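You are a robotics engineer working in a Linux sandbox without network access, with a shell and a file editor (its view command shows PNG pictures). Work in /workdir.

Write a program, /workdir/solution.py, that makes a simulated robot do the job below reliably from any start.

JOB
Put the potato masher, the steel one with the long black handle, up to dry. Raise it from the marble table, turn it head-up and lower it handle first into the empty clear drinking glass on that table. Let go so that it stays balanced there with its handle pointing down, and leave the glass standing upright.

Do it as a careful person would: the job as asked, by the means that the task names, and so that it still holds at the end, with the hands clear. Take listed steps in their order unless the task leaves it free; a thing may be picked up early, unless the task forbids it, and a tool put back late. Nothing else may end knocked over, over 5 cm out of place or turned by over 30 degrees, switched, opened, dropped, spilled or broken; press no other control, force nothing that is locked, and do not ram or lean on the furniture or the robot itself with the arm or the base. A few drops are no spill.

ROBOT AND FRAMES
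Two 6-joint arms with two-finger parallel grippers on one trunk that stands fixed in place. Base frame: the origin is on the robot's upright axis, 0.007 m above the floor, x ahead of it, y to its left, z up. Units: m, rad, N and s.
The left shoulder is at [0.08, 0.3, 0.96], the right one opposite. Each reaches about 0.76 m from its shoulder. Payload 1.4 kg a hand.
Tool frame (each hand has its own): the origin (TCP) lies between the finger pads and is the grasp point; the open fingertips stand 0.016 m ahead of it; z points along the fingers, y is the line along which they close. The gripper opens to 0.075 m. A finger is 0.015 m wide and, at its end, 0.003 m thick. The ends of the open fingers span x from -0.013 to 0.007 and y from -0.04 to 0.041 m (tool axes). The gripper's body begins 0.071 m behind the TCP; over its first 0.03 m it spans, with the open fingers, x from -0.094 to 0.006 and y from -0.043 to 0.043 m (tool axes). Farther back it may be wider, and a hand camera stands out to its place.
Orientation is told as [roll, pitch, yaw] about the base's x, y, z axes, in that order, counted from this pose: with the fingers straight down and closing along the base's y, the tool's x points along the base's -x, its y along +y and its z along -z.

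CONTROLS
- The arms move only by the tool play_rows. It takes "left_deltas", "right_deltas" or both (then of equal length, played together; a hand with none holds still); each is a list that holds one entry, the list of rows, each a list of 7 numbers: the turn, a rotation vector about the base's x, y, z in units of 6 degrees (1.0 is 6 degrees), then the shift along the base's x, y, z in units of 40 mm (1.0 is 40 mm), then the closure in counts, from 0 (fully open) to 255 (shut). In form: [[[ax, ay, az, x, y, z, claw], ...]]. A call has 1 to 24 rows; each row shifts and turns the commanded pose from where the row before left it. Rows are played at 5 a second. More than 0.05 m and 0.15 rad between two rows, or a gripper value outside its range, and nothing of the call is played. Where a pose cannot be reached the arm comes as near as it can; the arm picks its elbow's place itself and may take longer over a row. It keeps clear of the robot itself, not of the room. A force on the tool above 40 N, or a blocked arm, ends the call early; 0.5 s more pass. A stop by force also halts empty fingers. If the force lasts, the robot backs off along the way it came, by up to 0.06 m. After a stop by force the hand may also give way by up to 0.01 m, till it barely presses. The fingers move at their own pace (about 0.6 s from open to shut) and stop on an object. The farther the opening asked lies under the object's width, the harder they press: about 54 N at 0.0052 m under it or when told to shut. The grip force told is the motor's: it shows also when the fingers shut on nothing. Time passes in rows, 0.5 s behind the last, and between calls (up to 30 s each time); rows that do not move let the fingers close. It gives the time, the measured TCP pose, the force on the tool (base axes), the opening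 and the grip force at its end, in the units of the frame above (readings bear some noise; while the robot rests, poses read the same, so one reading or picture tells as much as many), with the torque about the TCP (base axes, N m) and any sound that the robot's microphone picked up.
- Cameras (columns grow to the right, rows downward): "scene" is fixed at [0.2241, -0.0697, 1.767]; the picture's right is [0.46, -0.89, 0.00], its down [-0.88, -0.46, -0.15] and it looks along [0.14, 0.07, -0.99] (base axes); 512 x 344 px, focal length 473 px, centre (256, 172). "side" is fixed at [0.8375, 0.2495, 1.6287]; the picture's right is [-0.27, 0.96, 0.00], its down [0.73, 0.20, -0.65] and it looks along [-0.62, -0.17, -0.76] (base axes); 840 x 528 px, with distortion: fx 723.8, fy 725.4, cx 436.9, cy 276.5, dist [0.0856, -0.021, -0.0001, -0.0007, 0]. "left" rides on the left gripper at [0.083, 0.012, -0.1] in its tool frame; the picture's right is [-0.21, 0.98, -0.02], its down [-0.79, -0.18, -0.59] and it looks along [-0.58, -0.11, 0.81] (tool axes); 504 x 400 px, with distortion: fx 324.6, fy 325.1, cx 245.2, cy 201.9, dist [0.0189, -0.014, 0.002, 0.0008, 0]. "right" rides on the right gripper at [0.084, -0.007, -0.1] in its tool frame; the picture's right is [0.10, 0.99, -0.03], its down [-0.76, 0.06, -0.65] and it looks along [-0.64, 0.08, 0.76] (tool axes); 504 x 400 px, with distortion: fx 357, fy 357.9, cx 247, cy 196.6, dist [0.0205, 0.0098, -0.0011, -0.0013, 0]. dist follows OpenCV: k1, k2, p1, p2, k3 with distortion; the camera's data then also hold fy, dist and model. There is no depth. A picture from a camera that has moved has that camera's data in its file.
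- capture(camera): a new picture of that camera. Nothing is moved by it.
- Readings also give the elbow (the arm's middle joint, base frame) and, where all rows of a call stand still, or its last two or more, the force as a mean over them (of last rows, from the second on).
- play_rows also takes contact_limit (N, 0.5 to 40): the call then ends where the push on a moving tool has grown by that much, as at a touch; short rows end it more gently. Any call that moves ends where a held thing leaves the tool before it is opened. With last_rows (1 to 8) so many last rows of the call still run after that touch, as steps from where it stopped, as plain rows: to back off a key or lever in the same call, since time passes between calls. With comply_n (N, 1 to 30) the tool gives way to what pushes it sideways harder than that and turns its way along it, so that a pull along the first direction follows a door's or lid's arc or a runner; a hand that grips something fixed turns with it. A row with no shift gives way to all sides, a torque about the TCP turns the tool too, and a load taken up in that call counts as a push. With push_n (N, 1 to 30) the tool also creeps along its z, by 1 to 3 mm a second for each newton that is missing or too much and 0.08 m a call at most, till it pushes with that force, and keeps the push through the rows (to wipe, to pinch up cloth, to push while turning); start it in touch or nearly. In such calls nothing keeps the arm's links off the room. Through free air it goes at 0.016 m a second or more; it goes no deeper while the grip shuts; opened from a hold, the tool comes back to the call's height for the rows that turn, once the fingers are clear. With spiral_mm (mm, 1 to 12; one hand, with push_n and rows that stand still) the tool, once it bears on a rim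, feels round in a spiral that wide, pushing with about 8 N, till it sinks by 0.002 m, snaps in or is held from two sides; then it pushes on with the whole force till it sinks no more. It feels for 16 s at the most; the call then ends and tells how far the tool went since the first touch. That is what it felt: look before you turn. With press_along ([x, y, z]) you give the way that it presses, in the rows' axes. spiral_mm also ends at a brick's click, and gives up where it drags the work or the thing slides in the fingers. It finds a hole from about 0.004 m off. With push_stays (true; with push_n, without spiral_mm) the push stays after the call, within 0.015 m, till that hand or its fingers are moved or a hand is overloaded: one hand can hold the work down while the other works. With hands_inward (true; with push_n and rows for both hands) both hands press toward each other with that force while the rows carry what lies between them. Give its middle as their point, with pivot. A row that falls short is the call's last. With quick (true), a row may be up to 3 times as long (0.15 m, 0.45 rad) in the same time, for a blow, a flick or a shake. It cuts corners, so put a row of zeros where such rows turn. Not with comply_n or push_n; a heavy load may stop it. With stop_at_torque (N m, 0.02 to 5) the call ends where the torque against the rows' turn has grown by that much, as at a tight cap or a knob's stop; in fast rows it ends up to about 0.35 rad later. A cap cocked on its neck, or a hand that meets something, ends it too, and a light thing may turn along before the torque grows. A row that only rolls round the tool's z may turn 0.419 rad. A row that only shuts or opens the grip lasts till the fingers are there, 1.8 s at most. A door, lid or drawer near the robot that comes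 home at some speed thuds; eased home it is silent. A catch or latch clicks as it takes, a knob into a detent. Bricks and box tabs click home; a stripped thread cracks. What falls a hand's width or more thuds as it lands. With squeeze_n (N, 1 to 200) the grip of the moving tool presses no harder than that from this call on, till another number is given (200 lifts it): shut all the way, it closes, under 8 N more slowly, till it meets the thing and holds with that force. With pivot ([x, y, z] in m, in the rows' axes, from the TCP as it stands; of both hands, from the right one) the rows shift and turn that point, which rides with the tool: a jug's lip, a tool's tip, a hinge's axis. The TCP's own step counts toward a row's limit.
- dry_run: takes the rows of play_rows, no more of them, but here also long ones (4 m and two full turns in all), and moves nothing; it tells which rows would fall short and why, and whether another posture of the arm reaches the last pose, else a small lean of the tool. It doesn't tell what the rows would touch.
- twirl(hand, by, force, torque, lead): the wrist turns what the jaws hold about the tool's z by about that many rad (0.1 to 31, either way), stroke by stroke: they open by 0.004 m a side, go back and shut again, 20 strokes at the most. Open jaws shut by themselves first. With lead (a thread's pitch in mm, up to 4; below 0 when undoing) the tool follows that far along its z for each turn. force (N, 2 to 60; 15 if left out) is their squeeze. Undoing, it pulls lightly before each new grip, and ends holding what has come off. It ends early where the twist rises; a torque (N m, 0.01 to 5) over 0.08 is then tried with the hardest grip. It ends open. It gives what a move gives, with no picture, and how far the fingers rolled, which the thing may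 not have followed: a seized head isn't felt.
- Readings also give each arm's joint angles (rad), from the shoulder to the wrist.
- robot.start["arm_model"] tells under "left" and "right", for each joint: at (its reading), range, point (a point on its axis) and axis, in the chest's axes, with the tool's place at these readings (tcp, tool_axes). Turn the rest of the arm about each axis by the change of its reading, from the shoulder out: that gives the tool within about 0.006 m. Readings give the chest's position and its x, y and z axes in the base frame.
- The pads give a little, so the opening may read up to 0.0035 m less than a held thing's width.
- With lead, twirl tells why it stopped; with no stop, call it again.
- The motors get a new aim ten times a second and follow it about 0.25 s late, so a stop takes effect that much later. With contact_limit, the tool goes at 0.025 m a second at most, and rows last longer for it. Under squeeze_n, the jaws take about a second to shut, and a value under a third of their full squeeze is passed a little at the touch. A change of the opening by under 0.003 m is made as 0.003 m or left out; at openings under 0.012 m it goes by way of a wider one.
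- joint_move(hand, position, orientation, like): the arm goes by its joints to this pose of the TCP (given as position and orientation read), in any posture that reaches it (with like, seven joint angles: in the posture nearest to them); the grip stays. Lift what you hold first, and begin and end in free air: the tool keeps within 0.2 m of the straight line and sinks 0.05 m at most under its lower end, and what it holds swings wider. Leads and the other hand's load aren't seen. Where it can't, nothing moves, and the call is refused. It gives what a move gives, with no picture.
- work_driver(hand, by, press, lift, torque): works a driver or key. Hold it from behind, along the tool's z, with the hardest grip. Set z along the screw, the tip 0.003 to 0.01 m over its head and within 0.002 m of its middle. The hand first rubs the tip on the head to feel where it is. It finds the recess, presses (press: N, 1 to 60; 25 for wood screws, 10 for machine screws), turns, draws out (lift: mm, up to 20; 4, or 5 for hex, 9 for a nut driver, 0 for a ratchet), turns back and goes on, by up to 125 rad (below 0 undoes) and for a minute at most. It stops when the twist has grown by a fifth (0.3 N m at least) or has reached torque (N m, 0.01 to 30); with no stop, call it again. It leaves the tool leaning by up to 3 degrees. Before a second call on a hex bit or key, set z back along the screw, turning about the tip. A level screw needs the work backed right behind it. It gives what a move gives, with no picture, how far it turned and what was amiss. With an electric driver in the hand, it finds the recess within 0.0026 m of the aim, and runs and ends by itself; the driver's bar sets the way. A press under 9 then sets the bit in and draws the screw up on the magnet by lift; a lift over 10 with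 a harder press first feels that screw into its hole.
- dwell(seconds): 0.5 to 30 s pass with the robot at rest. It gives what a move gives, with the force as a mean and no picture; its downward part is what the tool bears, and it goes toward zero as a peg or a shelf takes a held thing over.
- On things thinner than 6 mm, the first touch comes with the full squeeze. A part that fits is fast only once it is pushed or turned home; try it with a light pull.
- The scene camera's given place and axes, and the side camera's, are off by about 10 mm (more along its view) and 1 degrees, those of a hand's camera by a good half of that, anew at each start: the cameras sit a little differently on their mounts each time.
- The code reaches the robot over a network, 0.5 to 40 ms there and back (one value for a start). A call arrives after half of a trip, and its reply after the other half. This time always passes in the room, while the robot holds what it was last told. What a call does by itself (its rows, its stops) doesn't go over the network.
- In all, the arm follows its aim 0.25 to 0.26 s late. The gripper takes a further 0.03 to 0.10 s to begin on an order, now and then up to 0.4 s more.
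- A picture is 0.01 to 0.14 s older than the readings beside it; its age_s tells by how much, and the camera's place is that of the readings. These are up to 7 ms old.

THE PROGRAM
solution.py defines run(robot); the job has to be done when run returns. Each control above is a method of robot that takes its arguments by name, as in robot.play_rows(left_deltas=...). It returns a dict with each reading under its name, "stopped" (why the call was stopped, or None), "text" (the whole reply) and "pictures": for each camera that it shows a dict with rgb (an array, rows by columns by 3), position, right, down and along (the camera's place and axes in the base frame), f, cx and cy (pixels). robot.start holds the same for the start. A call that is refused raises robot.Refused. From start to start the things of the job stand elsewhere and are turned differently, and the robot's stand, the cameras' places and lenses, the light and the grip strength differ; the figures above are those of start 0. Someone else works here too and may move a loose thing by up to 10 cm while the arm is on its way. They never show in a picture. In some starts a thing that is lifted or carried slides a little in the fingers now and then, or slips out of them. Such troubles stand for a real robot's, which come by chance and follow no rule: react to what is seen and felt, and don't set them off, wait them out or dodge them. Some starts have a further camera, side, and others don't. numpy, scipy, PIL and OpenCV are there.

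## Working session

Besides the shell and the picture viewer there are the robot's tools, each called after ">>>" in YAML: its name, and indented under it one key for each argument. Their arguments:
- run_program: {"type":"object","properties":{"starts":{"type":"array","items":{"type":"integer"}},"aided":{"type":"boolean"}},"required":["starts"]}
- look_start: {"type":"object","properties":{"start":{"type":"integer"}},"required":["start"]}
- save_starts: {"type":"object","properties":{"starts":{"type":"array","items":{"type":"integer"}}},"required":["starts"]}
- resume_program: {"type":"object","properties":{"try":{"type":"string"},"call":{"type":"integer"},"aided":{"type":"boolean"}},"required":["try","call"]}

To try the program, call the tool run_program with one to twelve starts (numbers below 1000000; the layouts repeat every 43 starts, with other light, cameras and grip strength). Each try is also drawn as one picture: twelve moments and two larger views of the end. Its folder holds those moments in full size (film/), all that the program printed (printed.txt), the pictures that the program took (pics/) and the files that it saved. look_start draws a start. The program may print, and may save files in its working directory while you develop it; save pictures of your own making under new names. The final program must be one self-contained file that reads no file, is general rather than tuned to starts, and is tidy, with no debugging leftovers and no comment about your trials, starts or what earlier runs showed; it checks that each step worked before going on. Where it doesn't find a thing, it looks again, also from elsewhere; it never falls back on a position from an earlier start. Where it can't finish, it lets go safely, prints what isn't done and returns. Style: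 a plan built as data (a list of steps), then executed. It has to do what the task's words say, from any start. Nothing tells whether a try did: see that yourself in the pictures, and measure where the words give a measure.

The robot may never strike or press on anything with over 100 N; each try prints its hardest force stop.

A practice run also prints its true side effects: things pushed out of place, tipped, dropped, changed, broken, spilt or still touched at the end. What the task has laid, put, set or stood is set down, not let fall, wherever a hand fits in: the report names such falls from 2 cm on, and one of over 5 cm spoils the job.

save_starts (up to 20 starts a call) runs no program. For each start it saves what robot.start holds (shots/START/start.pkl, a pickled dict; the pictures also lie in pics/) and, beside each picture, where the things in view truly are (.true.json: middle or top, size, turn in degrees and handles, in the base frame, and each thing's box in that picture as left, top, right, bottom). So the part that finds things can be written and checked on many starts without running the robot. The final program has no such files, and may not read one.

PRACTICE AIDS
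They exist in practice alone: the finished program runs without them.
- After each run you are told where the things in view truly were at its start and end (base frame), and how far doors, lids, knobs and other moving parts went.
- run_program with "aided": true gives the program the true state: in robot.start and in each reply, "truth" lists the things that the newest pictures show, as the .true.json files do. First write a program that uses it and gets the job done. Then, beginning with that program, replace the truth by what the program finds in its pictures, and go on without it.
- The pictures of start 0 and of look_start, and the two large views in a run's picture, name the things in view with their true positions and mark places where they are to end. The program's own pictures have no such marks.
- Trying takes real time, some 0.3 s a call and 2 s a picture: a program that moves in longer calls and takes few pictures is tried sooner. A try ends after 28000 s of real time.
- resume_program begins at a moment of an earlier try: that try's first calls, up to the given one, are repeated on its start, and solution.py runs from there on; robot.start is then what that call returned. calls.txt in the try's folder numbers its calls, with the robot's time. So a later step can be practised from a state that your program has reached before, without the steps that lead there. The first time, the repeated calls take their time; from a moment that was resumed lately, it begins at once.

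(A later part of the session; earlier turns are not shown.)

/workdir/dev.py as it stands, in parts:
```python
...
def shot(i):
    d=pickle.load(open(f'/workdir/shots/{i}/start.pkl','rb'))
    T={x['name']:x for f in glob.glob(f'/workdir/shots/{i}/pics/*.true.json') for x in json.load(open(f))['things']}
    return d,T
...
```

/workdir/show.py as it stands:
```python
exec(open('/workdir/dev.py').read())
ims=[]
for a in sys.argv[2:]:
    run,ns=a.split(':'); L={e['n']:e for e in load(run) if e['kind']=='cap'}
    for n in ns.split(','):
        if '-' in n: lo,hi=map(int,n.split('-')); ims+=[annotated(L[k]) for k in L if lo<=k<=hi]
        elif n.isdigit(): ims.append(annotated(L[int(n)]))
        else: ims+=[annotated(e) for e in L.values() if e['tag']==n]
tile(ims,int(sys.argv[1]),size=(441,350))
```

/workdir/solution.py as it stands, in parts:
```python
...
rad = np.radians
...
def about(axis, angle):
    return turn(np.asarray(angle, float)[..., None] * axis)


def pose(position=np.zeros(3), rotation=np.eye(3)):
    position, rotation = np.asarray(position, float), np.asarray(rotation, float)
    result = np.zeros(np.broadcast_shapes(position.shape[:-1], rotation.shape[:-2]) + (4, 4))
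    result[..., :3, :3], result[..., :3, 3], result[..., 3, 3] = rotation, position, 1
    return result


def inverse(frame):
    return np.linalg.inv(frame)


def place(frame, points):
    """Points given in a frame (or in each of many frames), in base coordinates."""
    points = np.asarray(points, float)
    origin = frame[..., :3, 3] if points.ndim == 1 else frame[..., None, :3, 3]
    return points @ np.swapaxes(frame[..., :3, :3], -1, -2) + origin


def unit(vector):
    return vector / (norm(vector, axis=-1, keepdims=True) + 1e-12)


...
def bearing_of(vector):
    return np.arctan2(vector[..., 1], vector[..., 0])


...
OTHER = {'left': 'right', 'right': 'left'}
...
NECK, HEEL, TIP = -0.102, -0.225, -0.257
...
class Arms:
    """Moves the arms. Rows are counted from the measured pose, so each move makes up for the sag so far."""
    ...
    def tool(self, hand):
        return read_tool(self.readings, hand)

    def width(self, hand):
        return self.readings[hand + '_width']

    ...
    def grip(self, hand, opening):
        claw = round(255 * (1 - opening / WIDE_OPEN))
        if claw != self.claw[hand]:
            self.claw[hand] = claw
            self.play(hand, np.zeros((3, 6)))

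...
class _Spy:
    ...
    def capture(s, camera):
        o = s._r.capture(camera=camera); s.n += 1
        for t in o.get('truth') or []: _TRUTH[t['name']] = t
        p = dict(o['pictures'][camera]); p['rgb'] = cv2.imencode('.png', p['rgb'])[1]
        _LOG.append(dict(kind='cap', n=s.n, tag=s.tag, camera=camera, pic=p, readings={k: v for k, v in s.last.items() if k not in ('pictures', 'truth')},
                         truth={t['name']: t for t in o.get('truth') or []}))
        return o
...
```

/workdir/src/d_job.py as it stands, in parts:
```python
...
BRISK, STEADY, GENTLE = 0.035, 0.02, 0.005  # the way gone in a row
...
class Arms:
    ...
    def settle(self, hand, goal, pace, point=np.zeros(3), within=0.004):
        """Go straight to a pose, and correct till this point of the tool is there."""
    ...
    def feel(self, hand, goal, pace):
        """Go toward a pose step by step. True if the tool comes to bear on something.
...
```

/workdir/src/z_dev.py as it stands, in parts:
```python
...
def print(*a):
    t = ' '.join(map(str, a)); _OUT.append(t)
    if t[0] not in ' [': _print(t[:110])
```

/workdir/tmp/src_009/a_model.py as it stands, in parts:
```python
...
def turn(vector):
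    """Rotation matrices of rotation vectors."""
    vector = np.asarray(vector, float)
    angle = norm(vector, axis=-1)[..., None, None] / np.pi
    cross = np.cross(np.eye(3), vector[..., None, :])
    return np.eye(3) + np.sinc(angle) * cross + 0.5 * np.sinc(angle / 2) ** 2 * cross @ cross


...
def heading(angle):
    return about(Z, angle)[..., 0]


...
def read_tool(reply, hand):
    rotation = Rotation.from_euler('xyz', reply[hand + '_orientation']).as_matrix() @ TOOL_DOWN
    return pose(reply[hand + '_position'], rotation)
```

>>> run_program:
  starts: [17,21,28,18,22,32]
  aided: true

```text
start 17: the program ran to its end; ended at 283 s after 193 calls; force stops 0; side effects: juice glass tipped; potato masher on the floor; juice glass was pushed out of place; picture: runs/010_start17/film.png
truly, at the start (base frame, m): potato masher middle [0.48, -0.122, 0.77], turned 156.0 degrees; juice glass middle [0.691, 0.137, 0.81], turned -99.0 degrees; ladle middle [0.334, -0.32, 0.801], turned 55.0 degrees
truly, at the end (base frame, m): potato masher middle [1.32, 0.13, 0.01], turned 164.0 degrees; juice glass middle [0.775, 0.107, 0.789], turned -96.0 degrees; wiping cloth middle [0.329, -0.693, 0.759], its own corners [[0.266, -0.802, 0.761], [0.413, -0.784, 0.759], [0.389, -0.589, 0.759], [0.242, -0.607, 0.759]], 100% lying open; ladle middle [0.334, -0.32, 0.801], turned 55.0 degrees
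Could not bring a hand over the masher: the masher is not where it was.
Could not see that it stands in the upright glass: the handle and the glass are not to be seen together.
Could not find the masher and the glass: the glass is not to be seen.
Could not find the masher and the glass: the arm fell short.
Not done: find the masher and the glass; bring a hand over the masher; take the masher and raise it; turn it h

start 21: the program ran to its end; ended at 267 s after 211 calls; force stops 0; side effects: none; picture: runs/010_start21/film.png
truly, at the start (base frame, m): potato masher middle [0.44, -0.18, 0.774], turned -130.0 degrees; juice glass middle [0.718, 0.1, 0.814], turned -135.0 degrees; ladle middle [0.449, -0.423, 0.805], turned -30.0 degrees; wiping cloth middle [0.357, -0.733, 0.763], its own corners [[0.293, -0.841, 0.765], [0.44, -0.825, 0.763], [0.418, -0.629, 0.763], [0.271, -0.646, 0.763]], 100% lying open
truly, at the end (base frame, m): potato masher middle [0.463, -0.145, 0.774], turned -165.0 degrees; juice glass middle [0.718, 0.1, 0.814], turned -135.0 degrees; ladle middle [0.449, -0.423, 0.805], turned -30.0 degrees; wiping cloth middle [0.357, -0.733, 0.763], its own corners [[0.293, -0.841, 0.765], [0.44, -0.825, 0.763], [0.418, -0.629, 0.763], [0.271, -0.646, 0.763]], 100% lying open
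Could not lay it within easy reach: the masher slipped from the fingers.
Could not take the masher and raise it: the fingers did not meet the table where it should be.
Could not take the masher and raise it: the fingers did not meet the table where it should be.
Could not lower the handle into the glass: the handle met something on its way in.
Not done: lower the handle into the glass; set it on the floor of the glass; let go; see that it stands in the

start 28: the program ran to its end; ended at 170 s after 135 calls; force stops 0; side effects: none; picture: runs/010_start28/film.png
truly, at the start (base frame, m): potato masher middle [0.435, -0.086, 0.768], turned 89.0 degrees; juice glass middle [0.703, 0.071, 0.808], turned 82.0 degrees; ladle middle [0.379, -0.444, 0.799], turned 4.0 degrees
truly, at the end (base frame, m): potato masher middle [0.733, 0.084, 0.879], turned 24.0 degrees; juice glass middle [0.702, 0.07, 0.808], turned 81.0 degrees; ladle middle [0.379, -0.444, 0.799], turned 4.0 degrees; wiping cloth middle [0.286, -0.804, 0.757], its own corners [[0.216, -0.908, 0.759], [0.363, -0.899, 0.757], [0.352, -0.703, 0.757], [0.204, -0.712, 0.757]], 100% lying open
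Could not bring a hand over the masher: the masher is not where it was.
Could not lower the handle into the glass: the handle met something on its way in.
Done: the masher stands handle down in the glass.

start 18: the program ran to its end; ended at 404 s after 303 calls; force stops 0; side effects: none; picture: runs/010_start18/film.png
truly, at the start (base frame, m): potato masher middle [0.566, 0.074, 0.764], turned 134.0 degrees; juice glass middle [0.719, -0.103, 0.804], turned 162.0 degrees
truly, at the end (base frame, m): potato masher middle [0.751, -0.093, 0.875], turned 30.0 degrees; juice glass middle [0.723, -0.111, 0.804], turned 156.0 degrees
Could not centre its handle over the glass: the handle does not come to rest over the glass.
Could not see that it stands in the upright glass: the handle and the glass are not to be seen together.
Could not find the masher and the glass: the masher is not to be seen on the table.
Could not find the masher and the glass: the masher is not to be seen on the table.
Not done: find the masher and the glass; bring a hand over the masher; take the masher and raise it; turn it h

start 22: the program ran to its end; ended at 158 s after 134 calls; force stops 0; side effects: none; picture: runs/010_start22/film.png
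truly, at the start (base frame, m): potato masher middle [0.515, 0.202, 0.763], turned -53.0 degrees; juice glass middle [0.681, -0.055, 0.803], turned 63.0 degrees; ladle middle [0.466, 0.448, 0.794], turned 180.0 degrees; paper napkin middle [0.106, 0.554, 0.751], its own corners [[0.102, 0.668, 0.752], [-0.007, 0.55, 0.751], [0.111, 0.441, 0.751], [0.219, 0.559, 0.751]], 100% lying open
truly, at the end (base frame, m): potato masher middle [0.711, -0.063, 0.874], turned -15.0 degrees; juice glass middle [0.68, -0.055, 0.803], turned 65.0 degrees; paper napkin middle [0.106, 0.554, 0.751], its own corners [[0.102, 0.668, 0.752], [-0.007, 0.55, 0.751], [0.111, 0.441, 0.751], [0.219, 0.559, 0.751]], 100% lying open; ladle middle [0.466, 0.448, 0.794], turned 180.0 degrees
Could not take the masher and raise it: the fingers missed the masher.
Could not lower the handle into the glass: the handle met something on its way in.
Done: the masher stands handle down in the glass.

start 32: the program ran to its end; ended at 176 s after 145 calls; force stops 0; side effects: none; picture: runs/010_start32/film.png
truly, at the start (base frame, m): potato masher middle [0.447, 0.13, 0.776], turned 177.0 degrees; juice glass middle [0.695, -0.13, 0.816], turned 6.0 degrees; ladle middle [0.62, 0.45, 0.807], turned -105.0 degrees; paper napkin middle [0.328, 0.556, 0.764], its own corners [[0.324, 0.669, 0.765], [0.215, 0.552, 0.764], [0.332, 0.443, 0.764], [0.441, 0.56, 0.764]], 100% lying open; banknote middle [0.202, 0.629, 0.764], its own corners [[0.124, 0.657, 0.764], [0.228, 0.549, 0.764], [0.281, 0.601, 0.764], [0.177, 0.709, 0.764]], 100% lying open; wiping cloth middle [0.505, 0.673, 0.765], its own corners [[0.485, 0.797, 0.767], [0.383, 0.69, 0.765], [0.524, 0.554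, 0.765], [0.626, 0.661, 0.765]], 100% lying open; banknote middle [0.267, 0.692, 0.764], its own corners [[0.187, 0.714, 0.764], [0.298, 0.614, 0.764], [0.347, 0.669, 0.764], [0.236, 0.769, 0.765]], 100% lying open
truly, at the end (base frame, m): potato masher middle [0.725, -0.115, 0.887], turned 25.0 degrees; juice glass middle [0.695, -0.131, 0.816], turned 7.0 degrees; paper napkin middle [0.328, 0.556, 0.764], its own corners [[0.324, 0.669, 0.765], [0.215, 0.552, 0.764], [0.332, 0.443, 0.764], [0.441, 0.56, 0.764]], 100% lying open; banknote middle [0.202, 0.629, 0.764], its own corners [[0.124, 0.657, 0.764], [0.228, 0.549, 0.764], [0.281, 0.601, 0.764], [0.177, 0.709, 0.764]], 100% lying open; banknote middle [0.267, 0.692, 0.764], its own corners [[0.187, 0.714, 0.764], [0.298, 0.614, 0.764], [0.347, 0.669, 0.764], [0.236, 0.769, 0.765]], 100% lying open; baklava piece middle [0.076, 0.755, 0.781], turned -136.0 degrees; baklava piece middle [0.13, 0.805, 0.781], turned -134.0 degrees; baklava piece middle [0.038, 0.797, 0.781], turned -133.0 degrees; wiping cloth middle [0.505, 0.673, 0.765], its own corners [[0.485, 0.797, 0.767], [0.383, 0.69, 0.765], [0.524, 0.554, 0.765], [0.626, 0.661, 0.765]], 100% lying open; baklava tray middle [0.064, 0.823, 0.773], turned -46.0 degrees
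Could not bring a hand over the masher: the masher is not where it was.
Done: the masher stands handle down in the glass.
```

```bash
cd /workdir && for s in 17 21 28 18 22 32; do echo == $s; grep -v "glass \[\|lying" runs/010_start$s/trace.txt | cut -c1-150 | grep -v "free_hands\|clear_view\|fit 0"; done
```

```text
== 17
[2 t=5] survey
[5 t=11] approach
   masher [361 -69 781] yaw 155 left at [0 0] tilt 20 roll 0 skew 0 ease 1.00 direct
Could not bring a hand over the masher: the masher is not where it was.
[14 t=26] survey
[15 t=26] approach
   masher [425 -68 784] yaw 157 right at [0 0] tilt 10 roll 0 skew 0 ease 1.00 ('to', array([376, -79, 784]), 165)
[20 t=35] take
   touch 6
   width 0.0025 54.6
[31 t=45] shift
   touch 6
[48 t=64] survey
[49 t=64] approach
   masher [384 -80 776] yaw 165 left at [0 0] tilt 20 roll 0 skew 0 ease 0.93 direct
[55 t=75] take
   touch 9
   width 0.0025 57.0
[66 t=85] upend
[72 t=100] centre
   tip [  2   8 141] [ 0.018 -0.103  0.995] true [ -9  54 140] [ 0.06  -0.09   0.994]
[89 t=127] enter
   tip [ 8  0 43] [ 0.049 -0.059  0.997] true [ 8  6 43] [ 0.03  -0.09   0.995]
[108 t=148] seat
   touch -2
[119 t=158] release
   ! 120 heard: thud, thud, thud
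[122 t=163] verify
Could not see that it stands in the upright glass: the handle and the glass are not to be seen together.
[136 t=195] survey
Could not find the masher and the glass: the glass is not to be seen.
[171 t=247] survey
   ! 192 right hand out of reach, approached as far as the arm can: row 13 (row 13: the arm would meet the robot's body; short by 0.003 m and 0.052 ra
Could not find the masher and the glass: the arm fell short.
Not done: find the masher and the glass; bring a hand over the masher; take the masher and raise it; turn it head-up; centre its handle over the glass
== 21
[2 t=5] survey
[5 t=11] approach
   masher [ 376 -284  781] yaw -130 right at [-122    0] tilt 10 roll 0 skew 0 ease 1.00 ('to', array([ 352, -226,  781]), -150)
[11 t=23] take
   touch -13
   touch -14
   width 0.0173 55.8
[33 t=42] shift
   ! 36 stopped in row 1 (right hand): the held thing left the tool; the commanded pose is now the measured one
Could not lay it within easy reach: the masher slipped from the fingers.
[41 t=54] survey
[42 t=54] approach
   masher [ 356 -239  796] yaw -146 left at [0 0] tilt 37 roll 0 skew 0 ease 0.65 direct
[48 t=64] take
   touch 28
Could not take the masher and raise it: the fingers did not meet the table where it should be.
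[58 t=79] survey
[59 t=79] approach
   masher [ 315 -321  805] yaw -148 right at [-122    0] tilt 10 roll 0 skew 0 ease 1.00 ('to', array([ 306, -236,  805]), -165)
[64 t=87] take
   touch -20
Could not take the masher and raise it: the fingers did not meet the table where it should be.
[81 t=104] survey
[82 t=104] approach
   masher [ 331 -296  803] yaw -148 right at [-122    0] tilt 10 roll 0 skew 0 ease 1.00 ('to', array([ 306, -236,  803]), -165)
[87 t=112] take
   touch -17
   touch -18
   width 0.0177 56.2
[110 t=132] shift
   touch -15
[130 t=152] survey
[131 t=152] approach
   masher [ 319 -246  800] yaw -161 left at [0 0] tilt 37 roll 0 skew 0 ease 0.89 direct
[137 t=162] take
   touch 3
   width 0.0024 56.4
[150 t=175] upend
[155 t=189] centre
   tip [-24 -36 155] [ 0.095 -0.047  0.994] true [-30   2 158] [0.03  0.03  0.999]
   tip [  4   1 155] [-0.013  0.009  1.   ] true [ -5  42 159] [-0.09   0.03   0.995]
[188 t=230] enter
Could not lower the handle into the glass: the handle met something on its way in.
   touch 16
Not done: lower the handle into the glass; set it on the floor of the glass; let go; see that it stands in the upright glass; draw the arms clear.
== 28
[2 t=5] survey
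[5 t=11] approach
   masher [448  42 781] yaw 88 left at [0 0] tilt 10 roll 0 skew 0 ease 1.00 direct
Could not bring a hand over the masher: the masher is not where it was.
[13 t=24] survey
[14 t=24] approach
   masher [519  40 777] yaw 89 left at [0 0] tilt 29 roll 0 skew 0 ease 1.00 direct
[19 t=32] take
   touch 2
   width 0.0024 52.0
[31 t=44] upend
[35 t=54] centre
   tip [-14   7 172] [-0.05  -0.01   0.999] true [-26  42 163] [0. 0. 1.]
   tip [  2   4 161] [-0.048 -0.036  0.998] true [-24  27 157] [0.03 0.   1.  ]
[70 t=97] enter
Could not lower the handle into the glass: the handle met something on its way in.
[77 t=102] centre
   tip [  1   0 155] [ 0.015 -0.021  1.   ] true [ -3  39 152] [0.03 0.   1.  ]
[92 t=118] enter
   tip [ 9 10 38] [-0.003 -0.024  1.   ] true [ 3  3 47] [0.029 0.    1.   ]
[113 t=139] seat
   touch -9
[126 t=150] release
[129 t=157] verify
   tip [-25 -15  12] [0.408 0.216 0.887] true [-23 -10   8] [0.415 0.185 0.891]
Done: the masher stands handle down in the glass.
== 18
[2 t=5] survey
[5 t=9] approach
   masher [492 172 781] yaw 135 left at [0 0] tilt 20 roll 0 skew 0 ease 1.00 ('to', array([494, 123, 781]), 120)
[11 t=19] take
   touch 7
   width 0.0029 57.9
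[23 t=31] shift
   touch 7
[41 t=50] survey
[42 t=50] approach
   masher [520  99 771] yaw 121 right at [0 0] tilt 37 roll 0 skew 0 ease 1.00 direct
[47 t=59] take
   touch -2
   width 0.0025 58.4
[61 t=73] upend
[65 t=84] centre
   tip [-29  33 162] [-0.074  0.055  0.996] true [-48  -6 155] [0.03 0.   1.  ]
   tip [ 64 -32 123] [-0.133  0.054  0.99 ] true [ 57  -3 149] [-0.12  -0.03   0.992]
   tip [-55  25 180] [-0.025 -0.006  1.   ] true [-85   1 185] [0.03 0.   1.  ]
   tip [ 12 -20 161] [-0.082  0.082  0.993] true [  1 -50 158] [0. 0. 1.]
Could not centre its handle over the glass: the handle does not come to rest over the glass.
   touch -4
[178 t=223] survey
[179 t=223] approach
   masher [524 -18 782] yaw 121 right at [0 0] tilt 29 roll 0 skew 0 ease 1.00 direct
[184 t=232] take
   touch 3
   width 0.0025 58.0
[197 t=244] upend
[202 t=256] centre
   tip [-15  30 149] [-0.015  0.046  0.999] true [-39  13 154] [0. 0. 1.]
   tip [  2  -3 151] [-0.167 -0.001  0.986] true [-31 -18 155] [-0.12  -0.06   0.991]
[234 t=298] enter
   tip [ 4  5 69] [-0.034 -0.072  0.997] true [ 9 -8 65] [-0.09  -0.03   0.995]
[252 t=318] seat
   touch 7
[262 t=331] release
[265 t=337] verify
Could not see that it stands in the upright glass: the handle and the glass are not to be seen together.
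[271 t=355] survey
Could not find the masher and the glass: the masher is not to be seen on the table.
[287 t=380] survey
Could not find the masher and the glass: the masher is not to be seen on the table.
Not done: find the masher and the glass; bring a hand over the masher; take the masher and raise it; turn it head-up; centre its handle over the glass
== 22
[2 t=5] survey
[5 t=10] approach
   masher [615  95 781] yaw -50 left at [-122    0] tilt 10 roll 0 skew 0 ease 1.00 ('to', array([536,   6, 781]), -75)
[11 t=20] take
   touch 9
   touch 8
   width 0.0 43.5
Could not take the masher and raise it: the fingers missed the masher.
[31 t=41] survey
[32 t=41] approach
   masher [534  40 765] yaw -55 right at [0 0] tilt 37 roll 0 skew 0 ease 1.00 direct
[37 t=50] take
   touch 6
   width 0.0024 55.3
[50 t=62] upend
[53 t=71] centre
   tip [  4   3 150] [0.058 0.05  0.997] true [-30 -17 152] [0.029 0.059 0.998]
[69 t=89] enter
Could not lower the handle into the glass: the handle met something on its way in.
[79 t=96] centre
   tip [  3   1 153] [0.02  0.059 0.998] true [ -5 -36 157] [0.   0.03 1.  ]
[95 t=113] enter
   tip [-2  0 51] [0.049 0.041 0.998] true [ 3  0 53] [0.    0.029 1.   ]
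[114 t=128] seat
   touch -2
[125 t=138] release
[128 t=143] verify
   tip [-26   3   6] [ 0.427 -0.045  0.903] true [-24   7   7] [ 0.423 -0.113  0.899]
Done: the masher stands handle down in the glass.
== 32
[2 t=5] survey
[5 t=10] approach
   masher [311 167 781] yaw 178 right at [0 0] tilt 29 roll 0 skew 0 ease 1.00 direct
Could not bring a hand over the masher: the masher is not where it was.
[13 t=24] survey
[14 t=24] approach
   masher [258 157 788] yaw 177 left at [-122    0] tilt 10 roll 0 skew 0 ease 1.00 ('to', array([306, 166, 788]), 165)
[19 t=31] take
   touch 1
   touch 0
   width 0.0175 51.0
[39 t=48] shift
   touch 1
[56 t=65] survey
[57 t=65] approach
   masher [308 152 785] yaw 166 right at [0 0] tilt 20 roll 0 skew 0 ease 1.00 direct
[62 t=74] take
   touch -4
   width 0.0024 51.5
[76 t=86] upend
[80 t=100] centre
   tip [ 24  26 156] [ 0.016 -0.036  0.999] true [ 19 -15 162] [0.029 0.    1.   ]
   tip [ -6   9 166] [-0.065 -0.003  0.998] true [-35 -16 165] [0.03 0.   1.  ]
[108 t=130] enter
   tip [-1 -3 50] [ 0.017 -0.006  1.   ] true [ 0 -2 51] [0.03 0.   1.  ]
[126 t=145] seat
   touch 5
[136 t=154] release
[139 t=160] verify
   tip [-21 -10   7] [0.384 0.204 0.901] true [-23  -9   8] [0.411 0.192 0.891]
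Done: the masher stands handle down in the glass.
```

View /workdir/runs/010_start17/film.png

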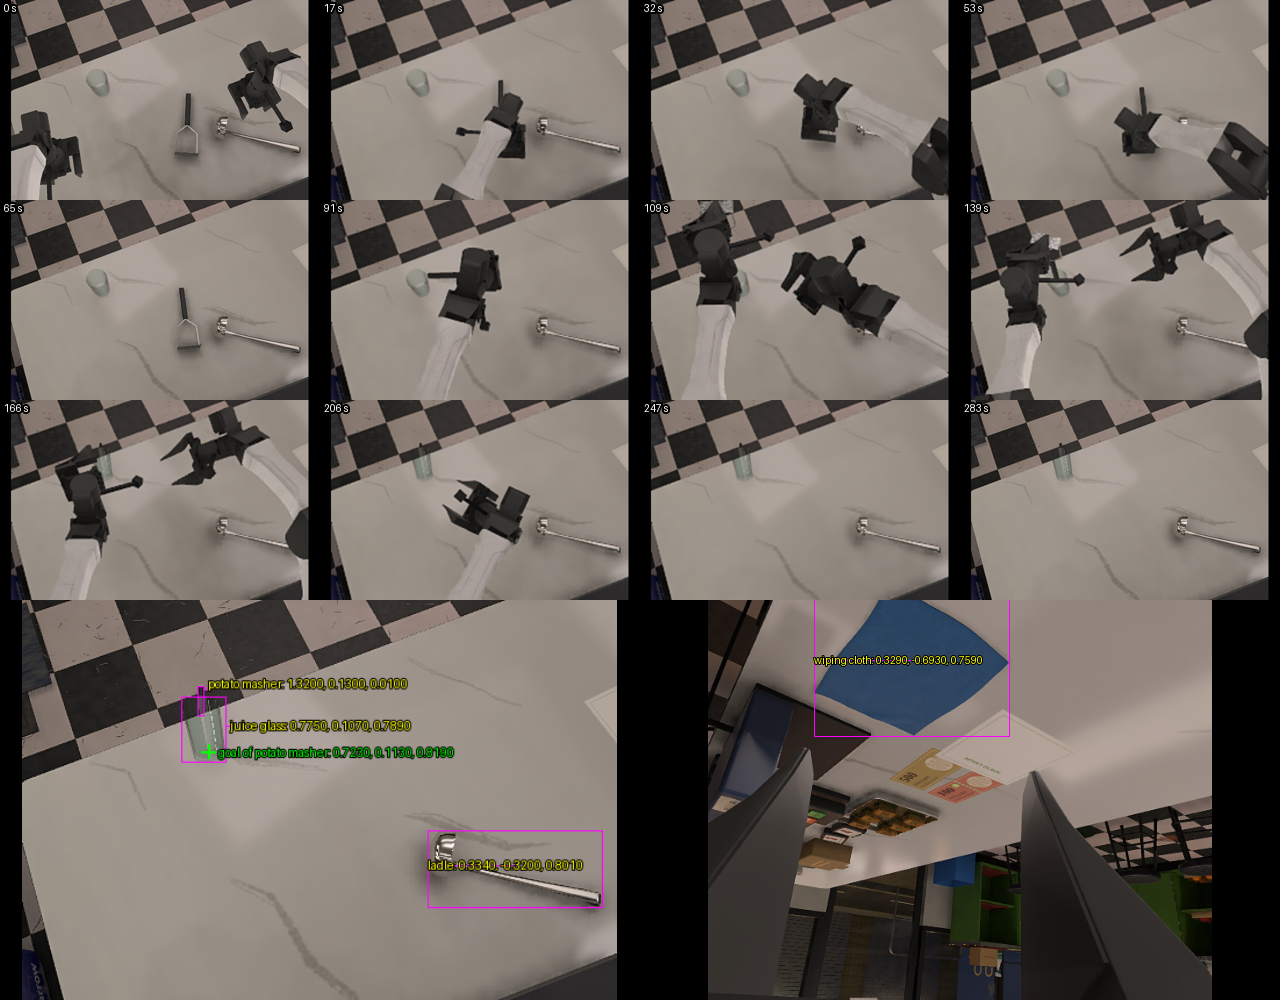

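```bash
cd /workdir && ls exp; python calls.py 010_start17 104 122; cat calls.py; python - <<'EOF'
exec(open('/workdir/dev.py').read())
d,T=shot(17); print(T['potato masher']); print(T['juice glass'])
for i in range(33):
    d,T=shot(i); print(i,T['potato masher'].get('size'),T['juice glass'].get('size'),T['juice glass']['foot_top_z'], T['potato masher']['foot_top_z'])
EOF
python -c "import mujoco" ; pip list 2>/dev/null | head -50
```

```text
base.py
e1.py
e2.py
e3.py
e4.py
v1.py
104 enter r 10 cmd [-114  128  -36] [-25.6 -24.9  -8.4] did [-113  127  -42] [-23.6 -23.3 -14.2] z 1.0101 F [0.2, 0.2, 0.0] w 0.0748 
106 enter l 11 cmd [-9  1 -3] [-0.1 -0.3 20.2] did [ -5   0 -22] [ 1.3  1.2 19.6] z 1.0478 F [2.1, 0.8, -1.6] w 0.0025 
107 enter l 2 cmd [-4  0 20] [-1.1 -1.7  0.6] did [-4  1 19] [-0.5 -1.9  0.7] z 1.0668 F [5.7, -1.4, -2.9] w 0.0025 
108 enter l 1 cmd [ 0 -1  1] [-0.7  0.2 -0.1] did [-1  0  2] [-0.9 -0.1  0.4] z 1.069 F [2.4, -0.3, -1.8] w 0.0025 
109 seat l 9 cmd [ 57   4 -20] [-1.  15.3 -0.5] did [50  2 -4] [-1.4 13.8 -0.3] z 1.0645 F [-9.4, 2.5, -1.8] w 0.0025 
110 seat l 2 cmd [  7   1 -16] [ 0.4  1.5 -0.3] did [  6   2 -16] [ 0.   1.7 -0.5] z 1.048 F [-10.1, 2.1, -2.5] w 0.0025 
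111 seat l 1 cmd [ 0  0 -5] [0. 0. 0.] did [ 0  0 -2] [ 0.   0.1 -0. ] z 1.0465 F [-3.0, 0.9, -0.7] w 0.0025 
112 seat l 1 cmd [ 0  0 -5] [0. 0. 0.] did [ 1 -1 -1] [ 0.  -0.2  0. ] z 1.0456 F [0.0, -0.8, 1.1] w 0.0025 
113 seat l 1 cmd [ 0  0 -5] [0. 0. 0.] did [ 0  0 -8] [ 0.1  0.3 -0. ] z 1.0378 F [-8.5, 1.8, -0.7] w 0.0025 
114 seat l 1 cmd [ 0  0 -5] [0. 0. 0.] did [ 0  0 -4] [-0.1 -0.2  0. ] z 1.0334 F [0.3, -1.0, 1.7] w 0.0025 
115 seat l 1 cmd [ 0  0 -5] [0. 0. 0.] did [-1  0 -7] [ 0.1  0.2 -0. ] z 1.0268 F [2.6, -1.3, -0.4] w 0.0025 
116 seat l 1 cmd [ 0  0 -5] [0. 0. 0.] did [ 0  0 -4] [-0.1 -0.1 -0.1] z 1.0227 F [-8.3, 2.1, 0.4] w 0.0025 
117 seat l 1 cmd [ 0  0 -5] [0. 0. 0.] did [1 1 1] [-0.2 -0.6  0.1] z 1.0236 F [1.8, -1.1, 2.5] w 0.0025 
118 seat l 1 cmd [ 0  0 -5] [0. 0. 0.] did [0 0 0] [-0.1 -0.5  0. ] z 1.0239 F [-7.0, 1.6, 2.5] w 0.0025 
119 seat l 1 cmd [0 0 6] [0. 0. 0.] did [0 0 1] [0. 0. 0.] z 1.0247 F [-0.3, 0.2, 0.6] w 0.0025 
120 release l 3 cmd [0 0 0] [0. 0. 0.] did [0 0 0] [0.1 0.  0. ] z 1.0246 F [-1.5, -0.2, -0.7] w 0.075 
121 release l 8 cmd [-39  -2  10] [-0.1 -0.  -0. ] did [-34  -1   3] [ 0.3  0.4 -0. ] z 1.0275 F [8.2, -1.7, 0.5] w 0.075 
122 release l 7 cmd [-63  -5  22] [-0.4 -0.4  0. ] did [-63  -6  22] [-0.5 -0.3 -0.1] z 1.0496 F [7.0, -1.7, -1.8] w 0.075 
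exec(open('/workdir/dev.py').read())
L=pickle.load(open(f'/workdir/runs/{sys.argv[1]}/log.pkl','rb')); lo,hi=map(int,sys.argv[2:4]); prev=None
for e in L:
    if e['kind']!='play_rows': continue
    o=e['out']; h='left' if 'left_deltas' in e['kw'] else 'right'; r=np.array(e['kw'][h+'_deltas'][0])
    if lo<=e['n']<=hi and prev:
        A,B=read_tool(prev,h),read_tool(o,h)
        print(e['n'],e['tag'],h[0],len(r),'cmd',(r[:,3:6].sum(0)*40).round().astype(int),(r[:,:3].sum(0)*6).round(1),'did',((B-A)[:3,3]*1e3).round().astype(int),np.degrees(turn_between(A,B)).round(1),'z',B[2,3],'F',o[h+'_contact_force'],'w',o[h+'_width'],(o['stopped'] or '')[11:18])
    prev=o
{'name': 'potato masher', 'centre': [0.48, -0.122, 0.77], 'size': [0.259, 0.08, 0.04], 'yaw': 156.0, 'tilt': 4, 'foot_top_z': [0.742, 0.798], 'handles': [[0.51, -0.136, 0.768]]}
{'name': 'juice glass', 'centre': [0.691, 0.137, 0.81], 'size': [0.072, 0.068, 0.105], 'yaw': -99.0, 'tilt': 0, 'foot_top_z': [0.758, 0.863], 'box': [161, 373, 200, 402]}
0 [0.259, 0.08, 0.04] [0.072, 0.068, 0.105] [0.753, 0.858] [0.737, 0.793]
1 [0.259, 0.08, 0.04] [0.072, 0.068, 0.105] [0.758, 0.863] [0.742, 0.798]
2 [0.259, 0.08, 0.04] [0.072, 0.068, 0.105] [0.762, 0.868] [0.747, 0.803]
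3 [0.259, 0.08, 0.04] [0.072, 0.068, 0.105] [0.75, 0.856] [0.735, 0.791]
4 [0.259, 0.08, 0.04] [0.072, 0.068, 0.105] [0.755, 0.86] [0.739, 0.795]
5 [0.259, 0.08, 0.04] [0.072, 0.068, 0.105] [0.75, 0.855] [0.734, 0.79]
6 [0.259, 0.08, 0.04] [0.072, 0.068, 0.105] [0.766, 0.871] [0.75, 0.806]
7 [0.259, 0.08, 0.04] [0.072, 0.068, 0.105] [0.754, 0.86] [0.738, 0.795]
8 [0.259, 0.08, 0.04] [0.072, 0.068, 0.105] [0.757, 0.862] [0.741, 0.797]
9 [0.259, 0.08, 0.04] [0.072, 0.068, 0.105] [0.765, 0.87] [0.749, 0.805]
10 [0.259, 0.08, 0.04] [0.072, 0.068, 0.105] [0.754, 0.859] [0.738, 0.794]
11 [0.259, 0.08, 0.04] [0.072, 0.068, 0.105] [0.764, 0.869] [0.748, 0.804]
12 [0.259, 0.08, 0.04] [0.072, 0.068, 0.105] [0.751, 0.856] [0.735, 0.791]
13 [0.259, 0.08, 0.04] [0.072, 0.068, 0.105] [0.764, 0.869] [0.748, 0.804]
14 [0.259, 0.08, 0.04] [0.072, 0.068, 0.105] [0.767, 0.872] [0.751, 0.807]
15 [0.259, 0.08, 0.04] [0.072, 0.068, 0.105] [0.759, 0.864] [0.743, 0.799]
16 [0.259, 0.08, 0.04] [0.072, 0.068, 0.105] [0.75, 0.855] [0.734, 0.79]
17 [0.259, 0.08, 0.04] [0.072, 0.068, 0.105] [0.758, 0.863] [0.742, 0.798]
18 [0.259, 0.08, 0.04] [0.072, 0.068, 0.105] [0.752, 0.857] [0.736, 0.792]
19 [0.259, 0.08, 0.04] [0.072, 0.068, 0.105] [0.767, 0.872] [0.751, 0.807]
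20 [0.259, 0.08, 0.04] [0.072, 0.068, 0.105] [0.755, 0.86] [0.739, 0.795]
21 [0.259, 0.08, 0.04] [0.072, 0.068, 0.105] [0.762, 0.867] [0.746, 0.802]
22 [0.259, 0.08, 0.04] [0.072, 0.068, 0.105] [0.751, 0.856] [0.735, 0.791]
23 [0.259, 0.08, 0.04] [0.072, 0.068, 0.105] [0.768, 0.873] [0.752, 0.808]
24 [0.259, 0.08, 0.04] [0.072, 0.068, 0.105] [0.767, 0.872] [0.751, 0.807]
25 [0.259, 0.08, 0.04] [0.072, 0.068, 0.105] [0.753, 0.859] [0.737, 0.794]
26 [0.259, 0.08, 0.04] [0.072, 0.068, 0.105] [0.758, 0.864] [0.743, 0.799]
27 [0.259, 0.08, 0.04] [0.072, 0.068, 0.105] [0.753, 0.858] [0.737, 0.793]
28 [0.259, 0.08, 0.04] [0.072, 0.068, 0.105] [0.756, 0.861] [0.74, 0.796]
29 [0.259, 0.08, 0.04] [0.072, 0.068, 0.105] [0.754, 0.859] [0.738, 0.794]
30 [0.259, 0.08, 0.04] [0.072, 0.068, 0.105] [0.763, 0.869] [0.747, 0.804]
31 [0.259, 0.08, 0.04] [0.072, 0.068, 0.105] [0.754, 0.859] [0.738, 0.794]
32 [0.259, 0.08, 0.04] [0.072, 0.068, 0.105] [0.764, 0.869] [0.748, 0.804]
```

```bash
cd /workdir && python show.py 3 010_start17:enter 010_start18:enter,verify 010_start28:verify
```

```text
(no output)
```

View /workdir/tmp/a.png

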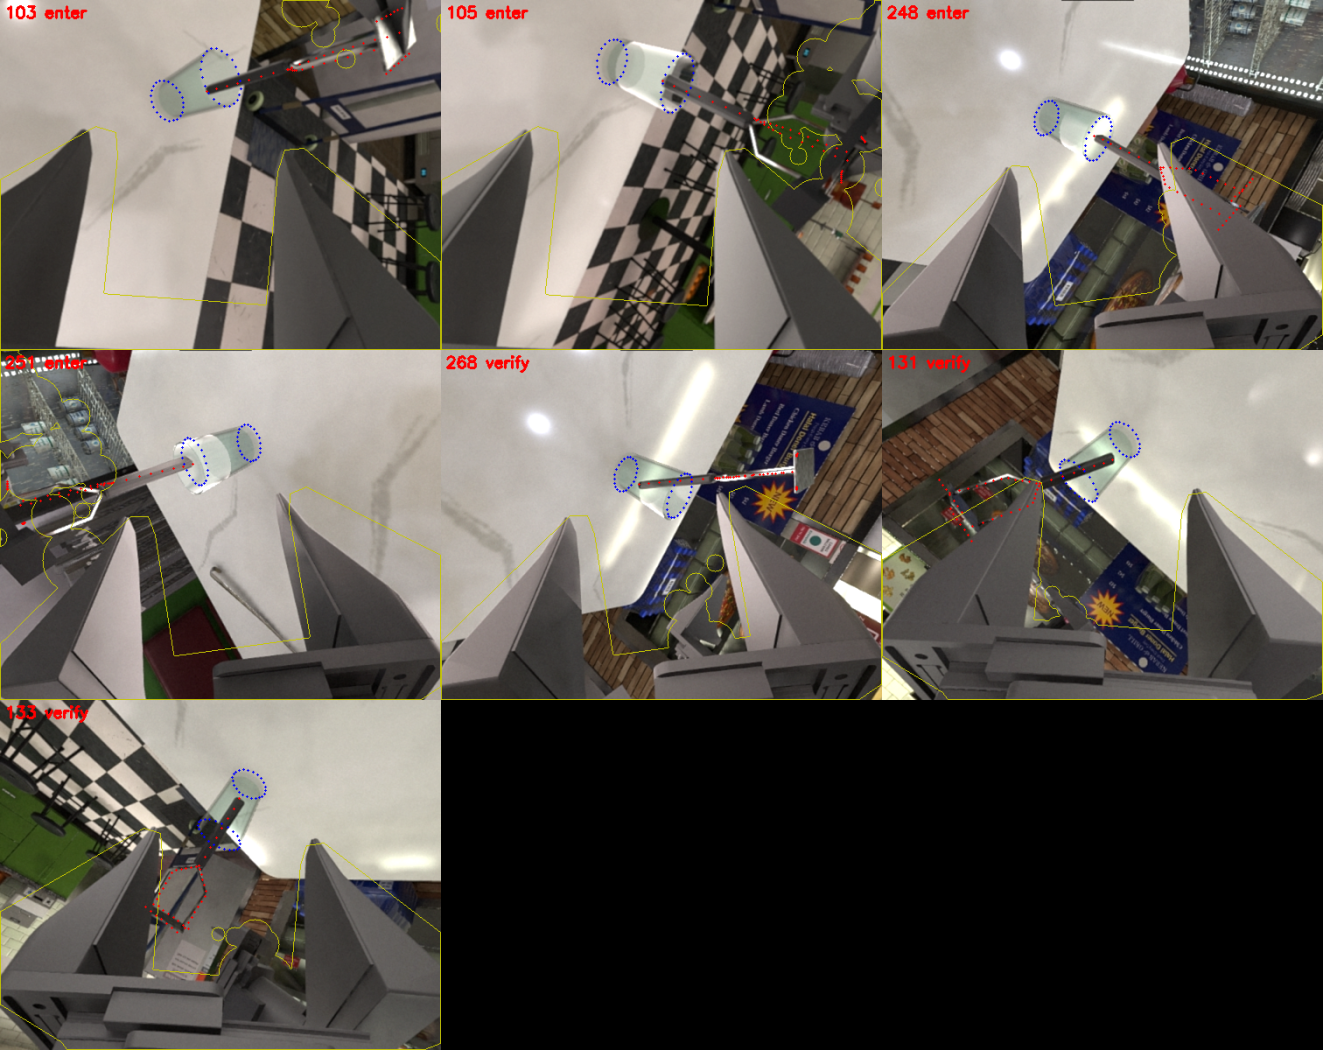

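```bash
cd /workdir && cat > exp/rb.py <<'EOF'

np.set_printoptions(precision=3, suppress=True, linewidth=220)
def _mm(v): return np.round(np.asarray(v) * 1e3).astype(int)
def _tm(m):
    M = pose(m['centre'], about(Z, rad(m['yaw'])) @ about(Y, -rad(m['tilt'])))
    a = unit(np.array(m['centre']) - m['handles'][0])
    if m['tilt'] > 30 and M[:2, 0] @ a[:2] < 0: M = pose(m['centre'], about(Z, rad(m['yaw'] + 180)) @ about(Y, -rad(m['tilt'])))
    if m['tilt'] > 70: M[:3, 0] = np.append(unit(a[:2]) * np.cos(rad(m['tilt'])), np.sin(rad(m['tilt'])))
    return M @ pose(.128 * X)
def _tg(g): return np.array([*g['centre'][:2], g['foot_top_z'][0]])
def state(robot, arms, hand, tag='', cam=None):
    T = {t['name']: t for t in robot.capture(camera=cam or OTHER[hand])['truth']}
    if 'potato masher' not in T or 'juice glass' not in T: print(tag, 'unseen', list(T)); return None
    m, g = T['potato masher'], T['juice glass']; M = _tm(m); tip = place(M, TIP * X) - _tg(g)
    print(tag, 'w', _mm(arms.width(hand)), 'tip', _mm(tip), 'lean', 90 - m['tilt'], 'to %.0f' % np.degrees(bearing_of(M[:3, 0])), 'glass', _mm(g['centre']), g['tilt'], 'plate in tool', _mm(place(inverse(arms.tool(hand)), M[:3, 3])), 'heard' if 'heard' in arms.readings['text'] else '')
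    return tip, M[:3, 0]
EOF
cat > exp.sh <<'EOF'
#!/bin/sh
cd /workdir; cat src/[a-d]_*.py exp/rb.py $1 > solution.py; python -c "import solution"
EOF
chmod +x exp.sh; cat > exp/r1.py <<'EOF'
def run(robot):
    arms = Arms(robot); h = 'left'; arms.claw[h] = 255
    state(robot, arms, h)
    for o in (0.006, 0.010, 0.014, 0.02, 0.026, 0.032, 0.04, 0.05, 0.06, 0.075):
        arms.grip(h, o); state(robot, arms, h)
EOF
./exp.sh exp/r1.py
```

```text
(no output)
```

>>> resume_program:
  try: "010_start17"
  call: 119
  aided: true

```text
start 17: the program ran to its end; ended at 171 s after 21 calls; force stops 0; side effects: juice glass tipped; potato masher on the floor; juice glass was pushed out of place; picture: runs/011_start17/film.png
truly, at the start (base frame, m): potato masher middle [0.48, -0.122, 0.77], turned 156.0 degrees; juice glass middle [0.691, 0.137, 0.81], turned -99.0 degrees; ladle middle [0.334, -0.32, 0.801], turned 55.0 degrees
truly, at the end (base frame, m): potato masher middle [1.285, 0.148, 0.01], turned 141.0 degrees; juice glass middle [0.777, 0.125, 0.789], turned -96.0 degrees; ladle middle [0.334, -0.32, 0.801], turned 55.0 degrees
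 w 2 tip [-15   4   8] lean 17 to -13 glass [691 137 810] 0 plate in tool [ 3 13  3] 
 w 5 tip [ 494  -72 -764] lean 0 to 175 glass [777 133 790] 86 plate in tool [ 96 644 696] heard
 w 10 tip [ 607  -59 -737] lean 86 to 141 glass [778 126 789] 87 plate in tool [-80 864 677] heard
 w 14 tip [ 608  -58 -737] lean 86 to 141 glass [777 125 789] 87 plate in tool [-88 880 661] 
 w 20 tip [ 608  -58 -737] lean 86 to 141 glass [777 125 789] 87 plate in tool [-86 876 665] 
 w 26 tip [ 608  -58 -737] lean 86 to 141 glass [777 125 789] 87 plate in tool [-86 876 665] 
 w 32 tip [ 608  -58 -737] lean 86 to 141 glass [777 125 789] 87 plate in tool [-86 876 665] 
 w 40 tip [ 608  -58 -737] lean 86 to 141 glass [777 125 789] 87 plate in tool [-86 876 665] 
 w 50 tip [ 608  -58 -737] lean 86 to 141 glass [777 125 789] 87 plate in tool [-86 876 665] 
 w 60 tip [ 608  -58 -737] lean 86 to 141 glass [777 125 789] 87 plate in tool [-86 876 665] 
 w 75 tip [ 608  -58 -737] lean 86 to 141 glass [777 125 789] 87 plate in tool [-86 876 665]
```

```bash
cd /workdir && cat >> exp/rb.py <<'EOF'

def setup(robot, h, up, off, lean, way, verbose=True):
    """truth-guided: tip to off (along way) from the glass's centre, leaning toward way; then down to the floor"""
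    arms = Arms(robot); arms.claw[h] = 255; tih = up * TIP * Y
    d = heading(bearing_of(arms.tool(h)[:3, 2]) + rad(way)); want = np.sin(rad(lean)) * d + np.cos(rad(lean)) * Z
    for z in (0.03, 0.02, 0.018):
        tip, ax = state(robot, arms, h, 'set'); T = arms.tool(h)
        p = place(T, tih); R = turn(np.cross(ax, want))
        goal = pose(p + off * d + z * Z - tip, R) @ pose(-p) @ T
        arms.settle(h, goal, 0.008, tih, 0.003)
    goal = arms.tool(h); goal[2, 3] -= 0.04; arms.feel(h, goal, GENTLE)
    state(robot, arms, h, 'down')
    return arms
EOF
cat > exp/r2.py <<'EOF'
def run(robot):
    h = 'left'; up = np.sign(read_tool(robot.start, h)[2, 1])
    arms = setup(robot, h, up, 0.014, 6, 0)
    for o in (0.006, 0.010, 0.02, 0.04, 0.075):
        arms.grip(h, o); state(robot, arms, h)
    robot.dwell(seconds=20); state(robot, arms, h)
EOF
./exp.sh exp/r2.py
```

```text
(no output)
```

>>> resume_program:
  try: "010_start17"
  call: 108
  aided: true

```text
start 17: the program ran to its end; ended at 183 s after 25 calls; force stops 0; side effects: none; picture: runs/012_start17/film.png
truly, at the start (base frame, m): potato masher middle [0.48, -0.122, 0.77], turned 156.0 degrees; juice glass middle [0.691, 0.137, 0.81], turned -99.0 degrees; ladle middle [0.334, -0.32, 0.801], turned 55.0 degrees
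truly, at the end (base frame, m): potato masher middle [0.723, 0.137, 0.881], turned 0.0 degrees; juice glass middle [0.69, 0.137, 0.81], turned -98.0 degrees; ladle middle [0.334, -0.32, 0.801], turned 55.0 degrees
set w 2 tip [-2  3 40] lean 3 to -72 glass [691 137 810] 0 plate in tool [-4 14  1] 
set w 2 tip [11  2 30] lean 7 to -14 glass [691 137 810] 0 plate in tool [ 4 14  2] 
set w 2 tip [14  1 18] lean 6 to 0 glass [691 137 810] 0 plate in tool [ 5 15  1] 
down w 2 tip [17 -5  8] lean 5 to 18 glass [692 138 811] 1 plate in tool [ 3 14  1] 
 w 5 tip [11 -5  8] lean 8 to 11 glass [691 137 810] 0 plate in tool [ 5 14  8] 
 w 10 tip [ 8 -5  7] lean 10 to 9 glass [691 137 810] 0 plate in tool [ 5 18 13] 
 w 20 tip [-24   0   7] lean 26 to 0 glass [690 137 810] 0 plate in tool [ 9 38 50] 
 w 40 tip [-24   0   7] lean 26 to 0 glass [690 137 810] 0 plate in tool [ 8 42 50] 
 w 75 tip [-24   0   7] lean 26 to 0 glass [690 137 810] 0 plate in tool [ 8 42 50] 
 w 75 tip [-24   0   7] lean 26 to 0 glass [690 137 810] 0 plate in tool [ 8 42 50]
```

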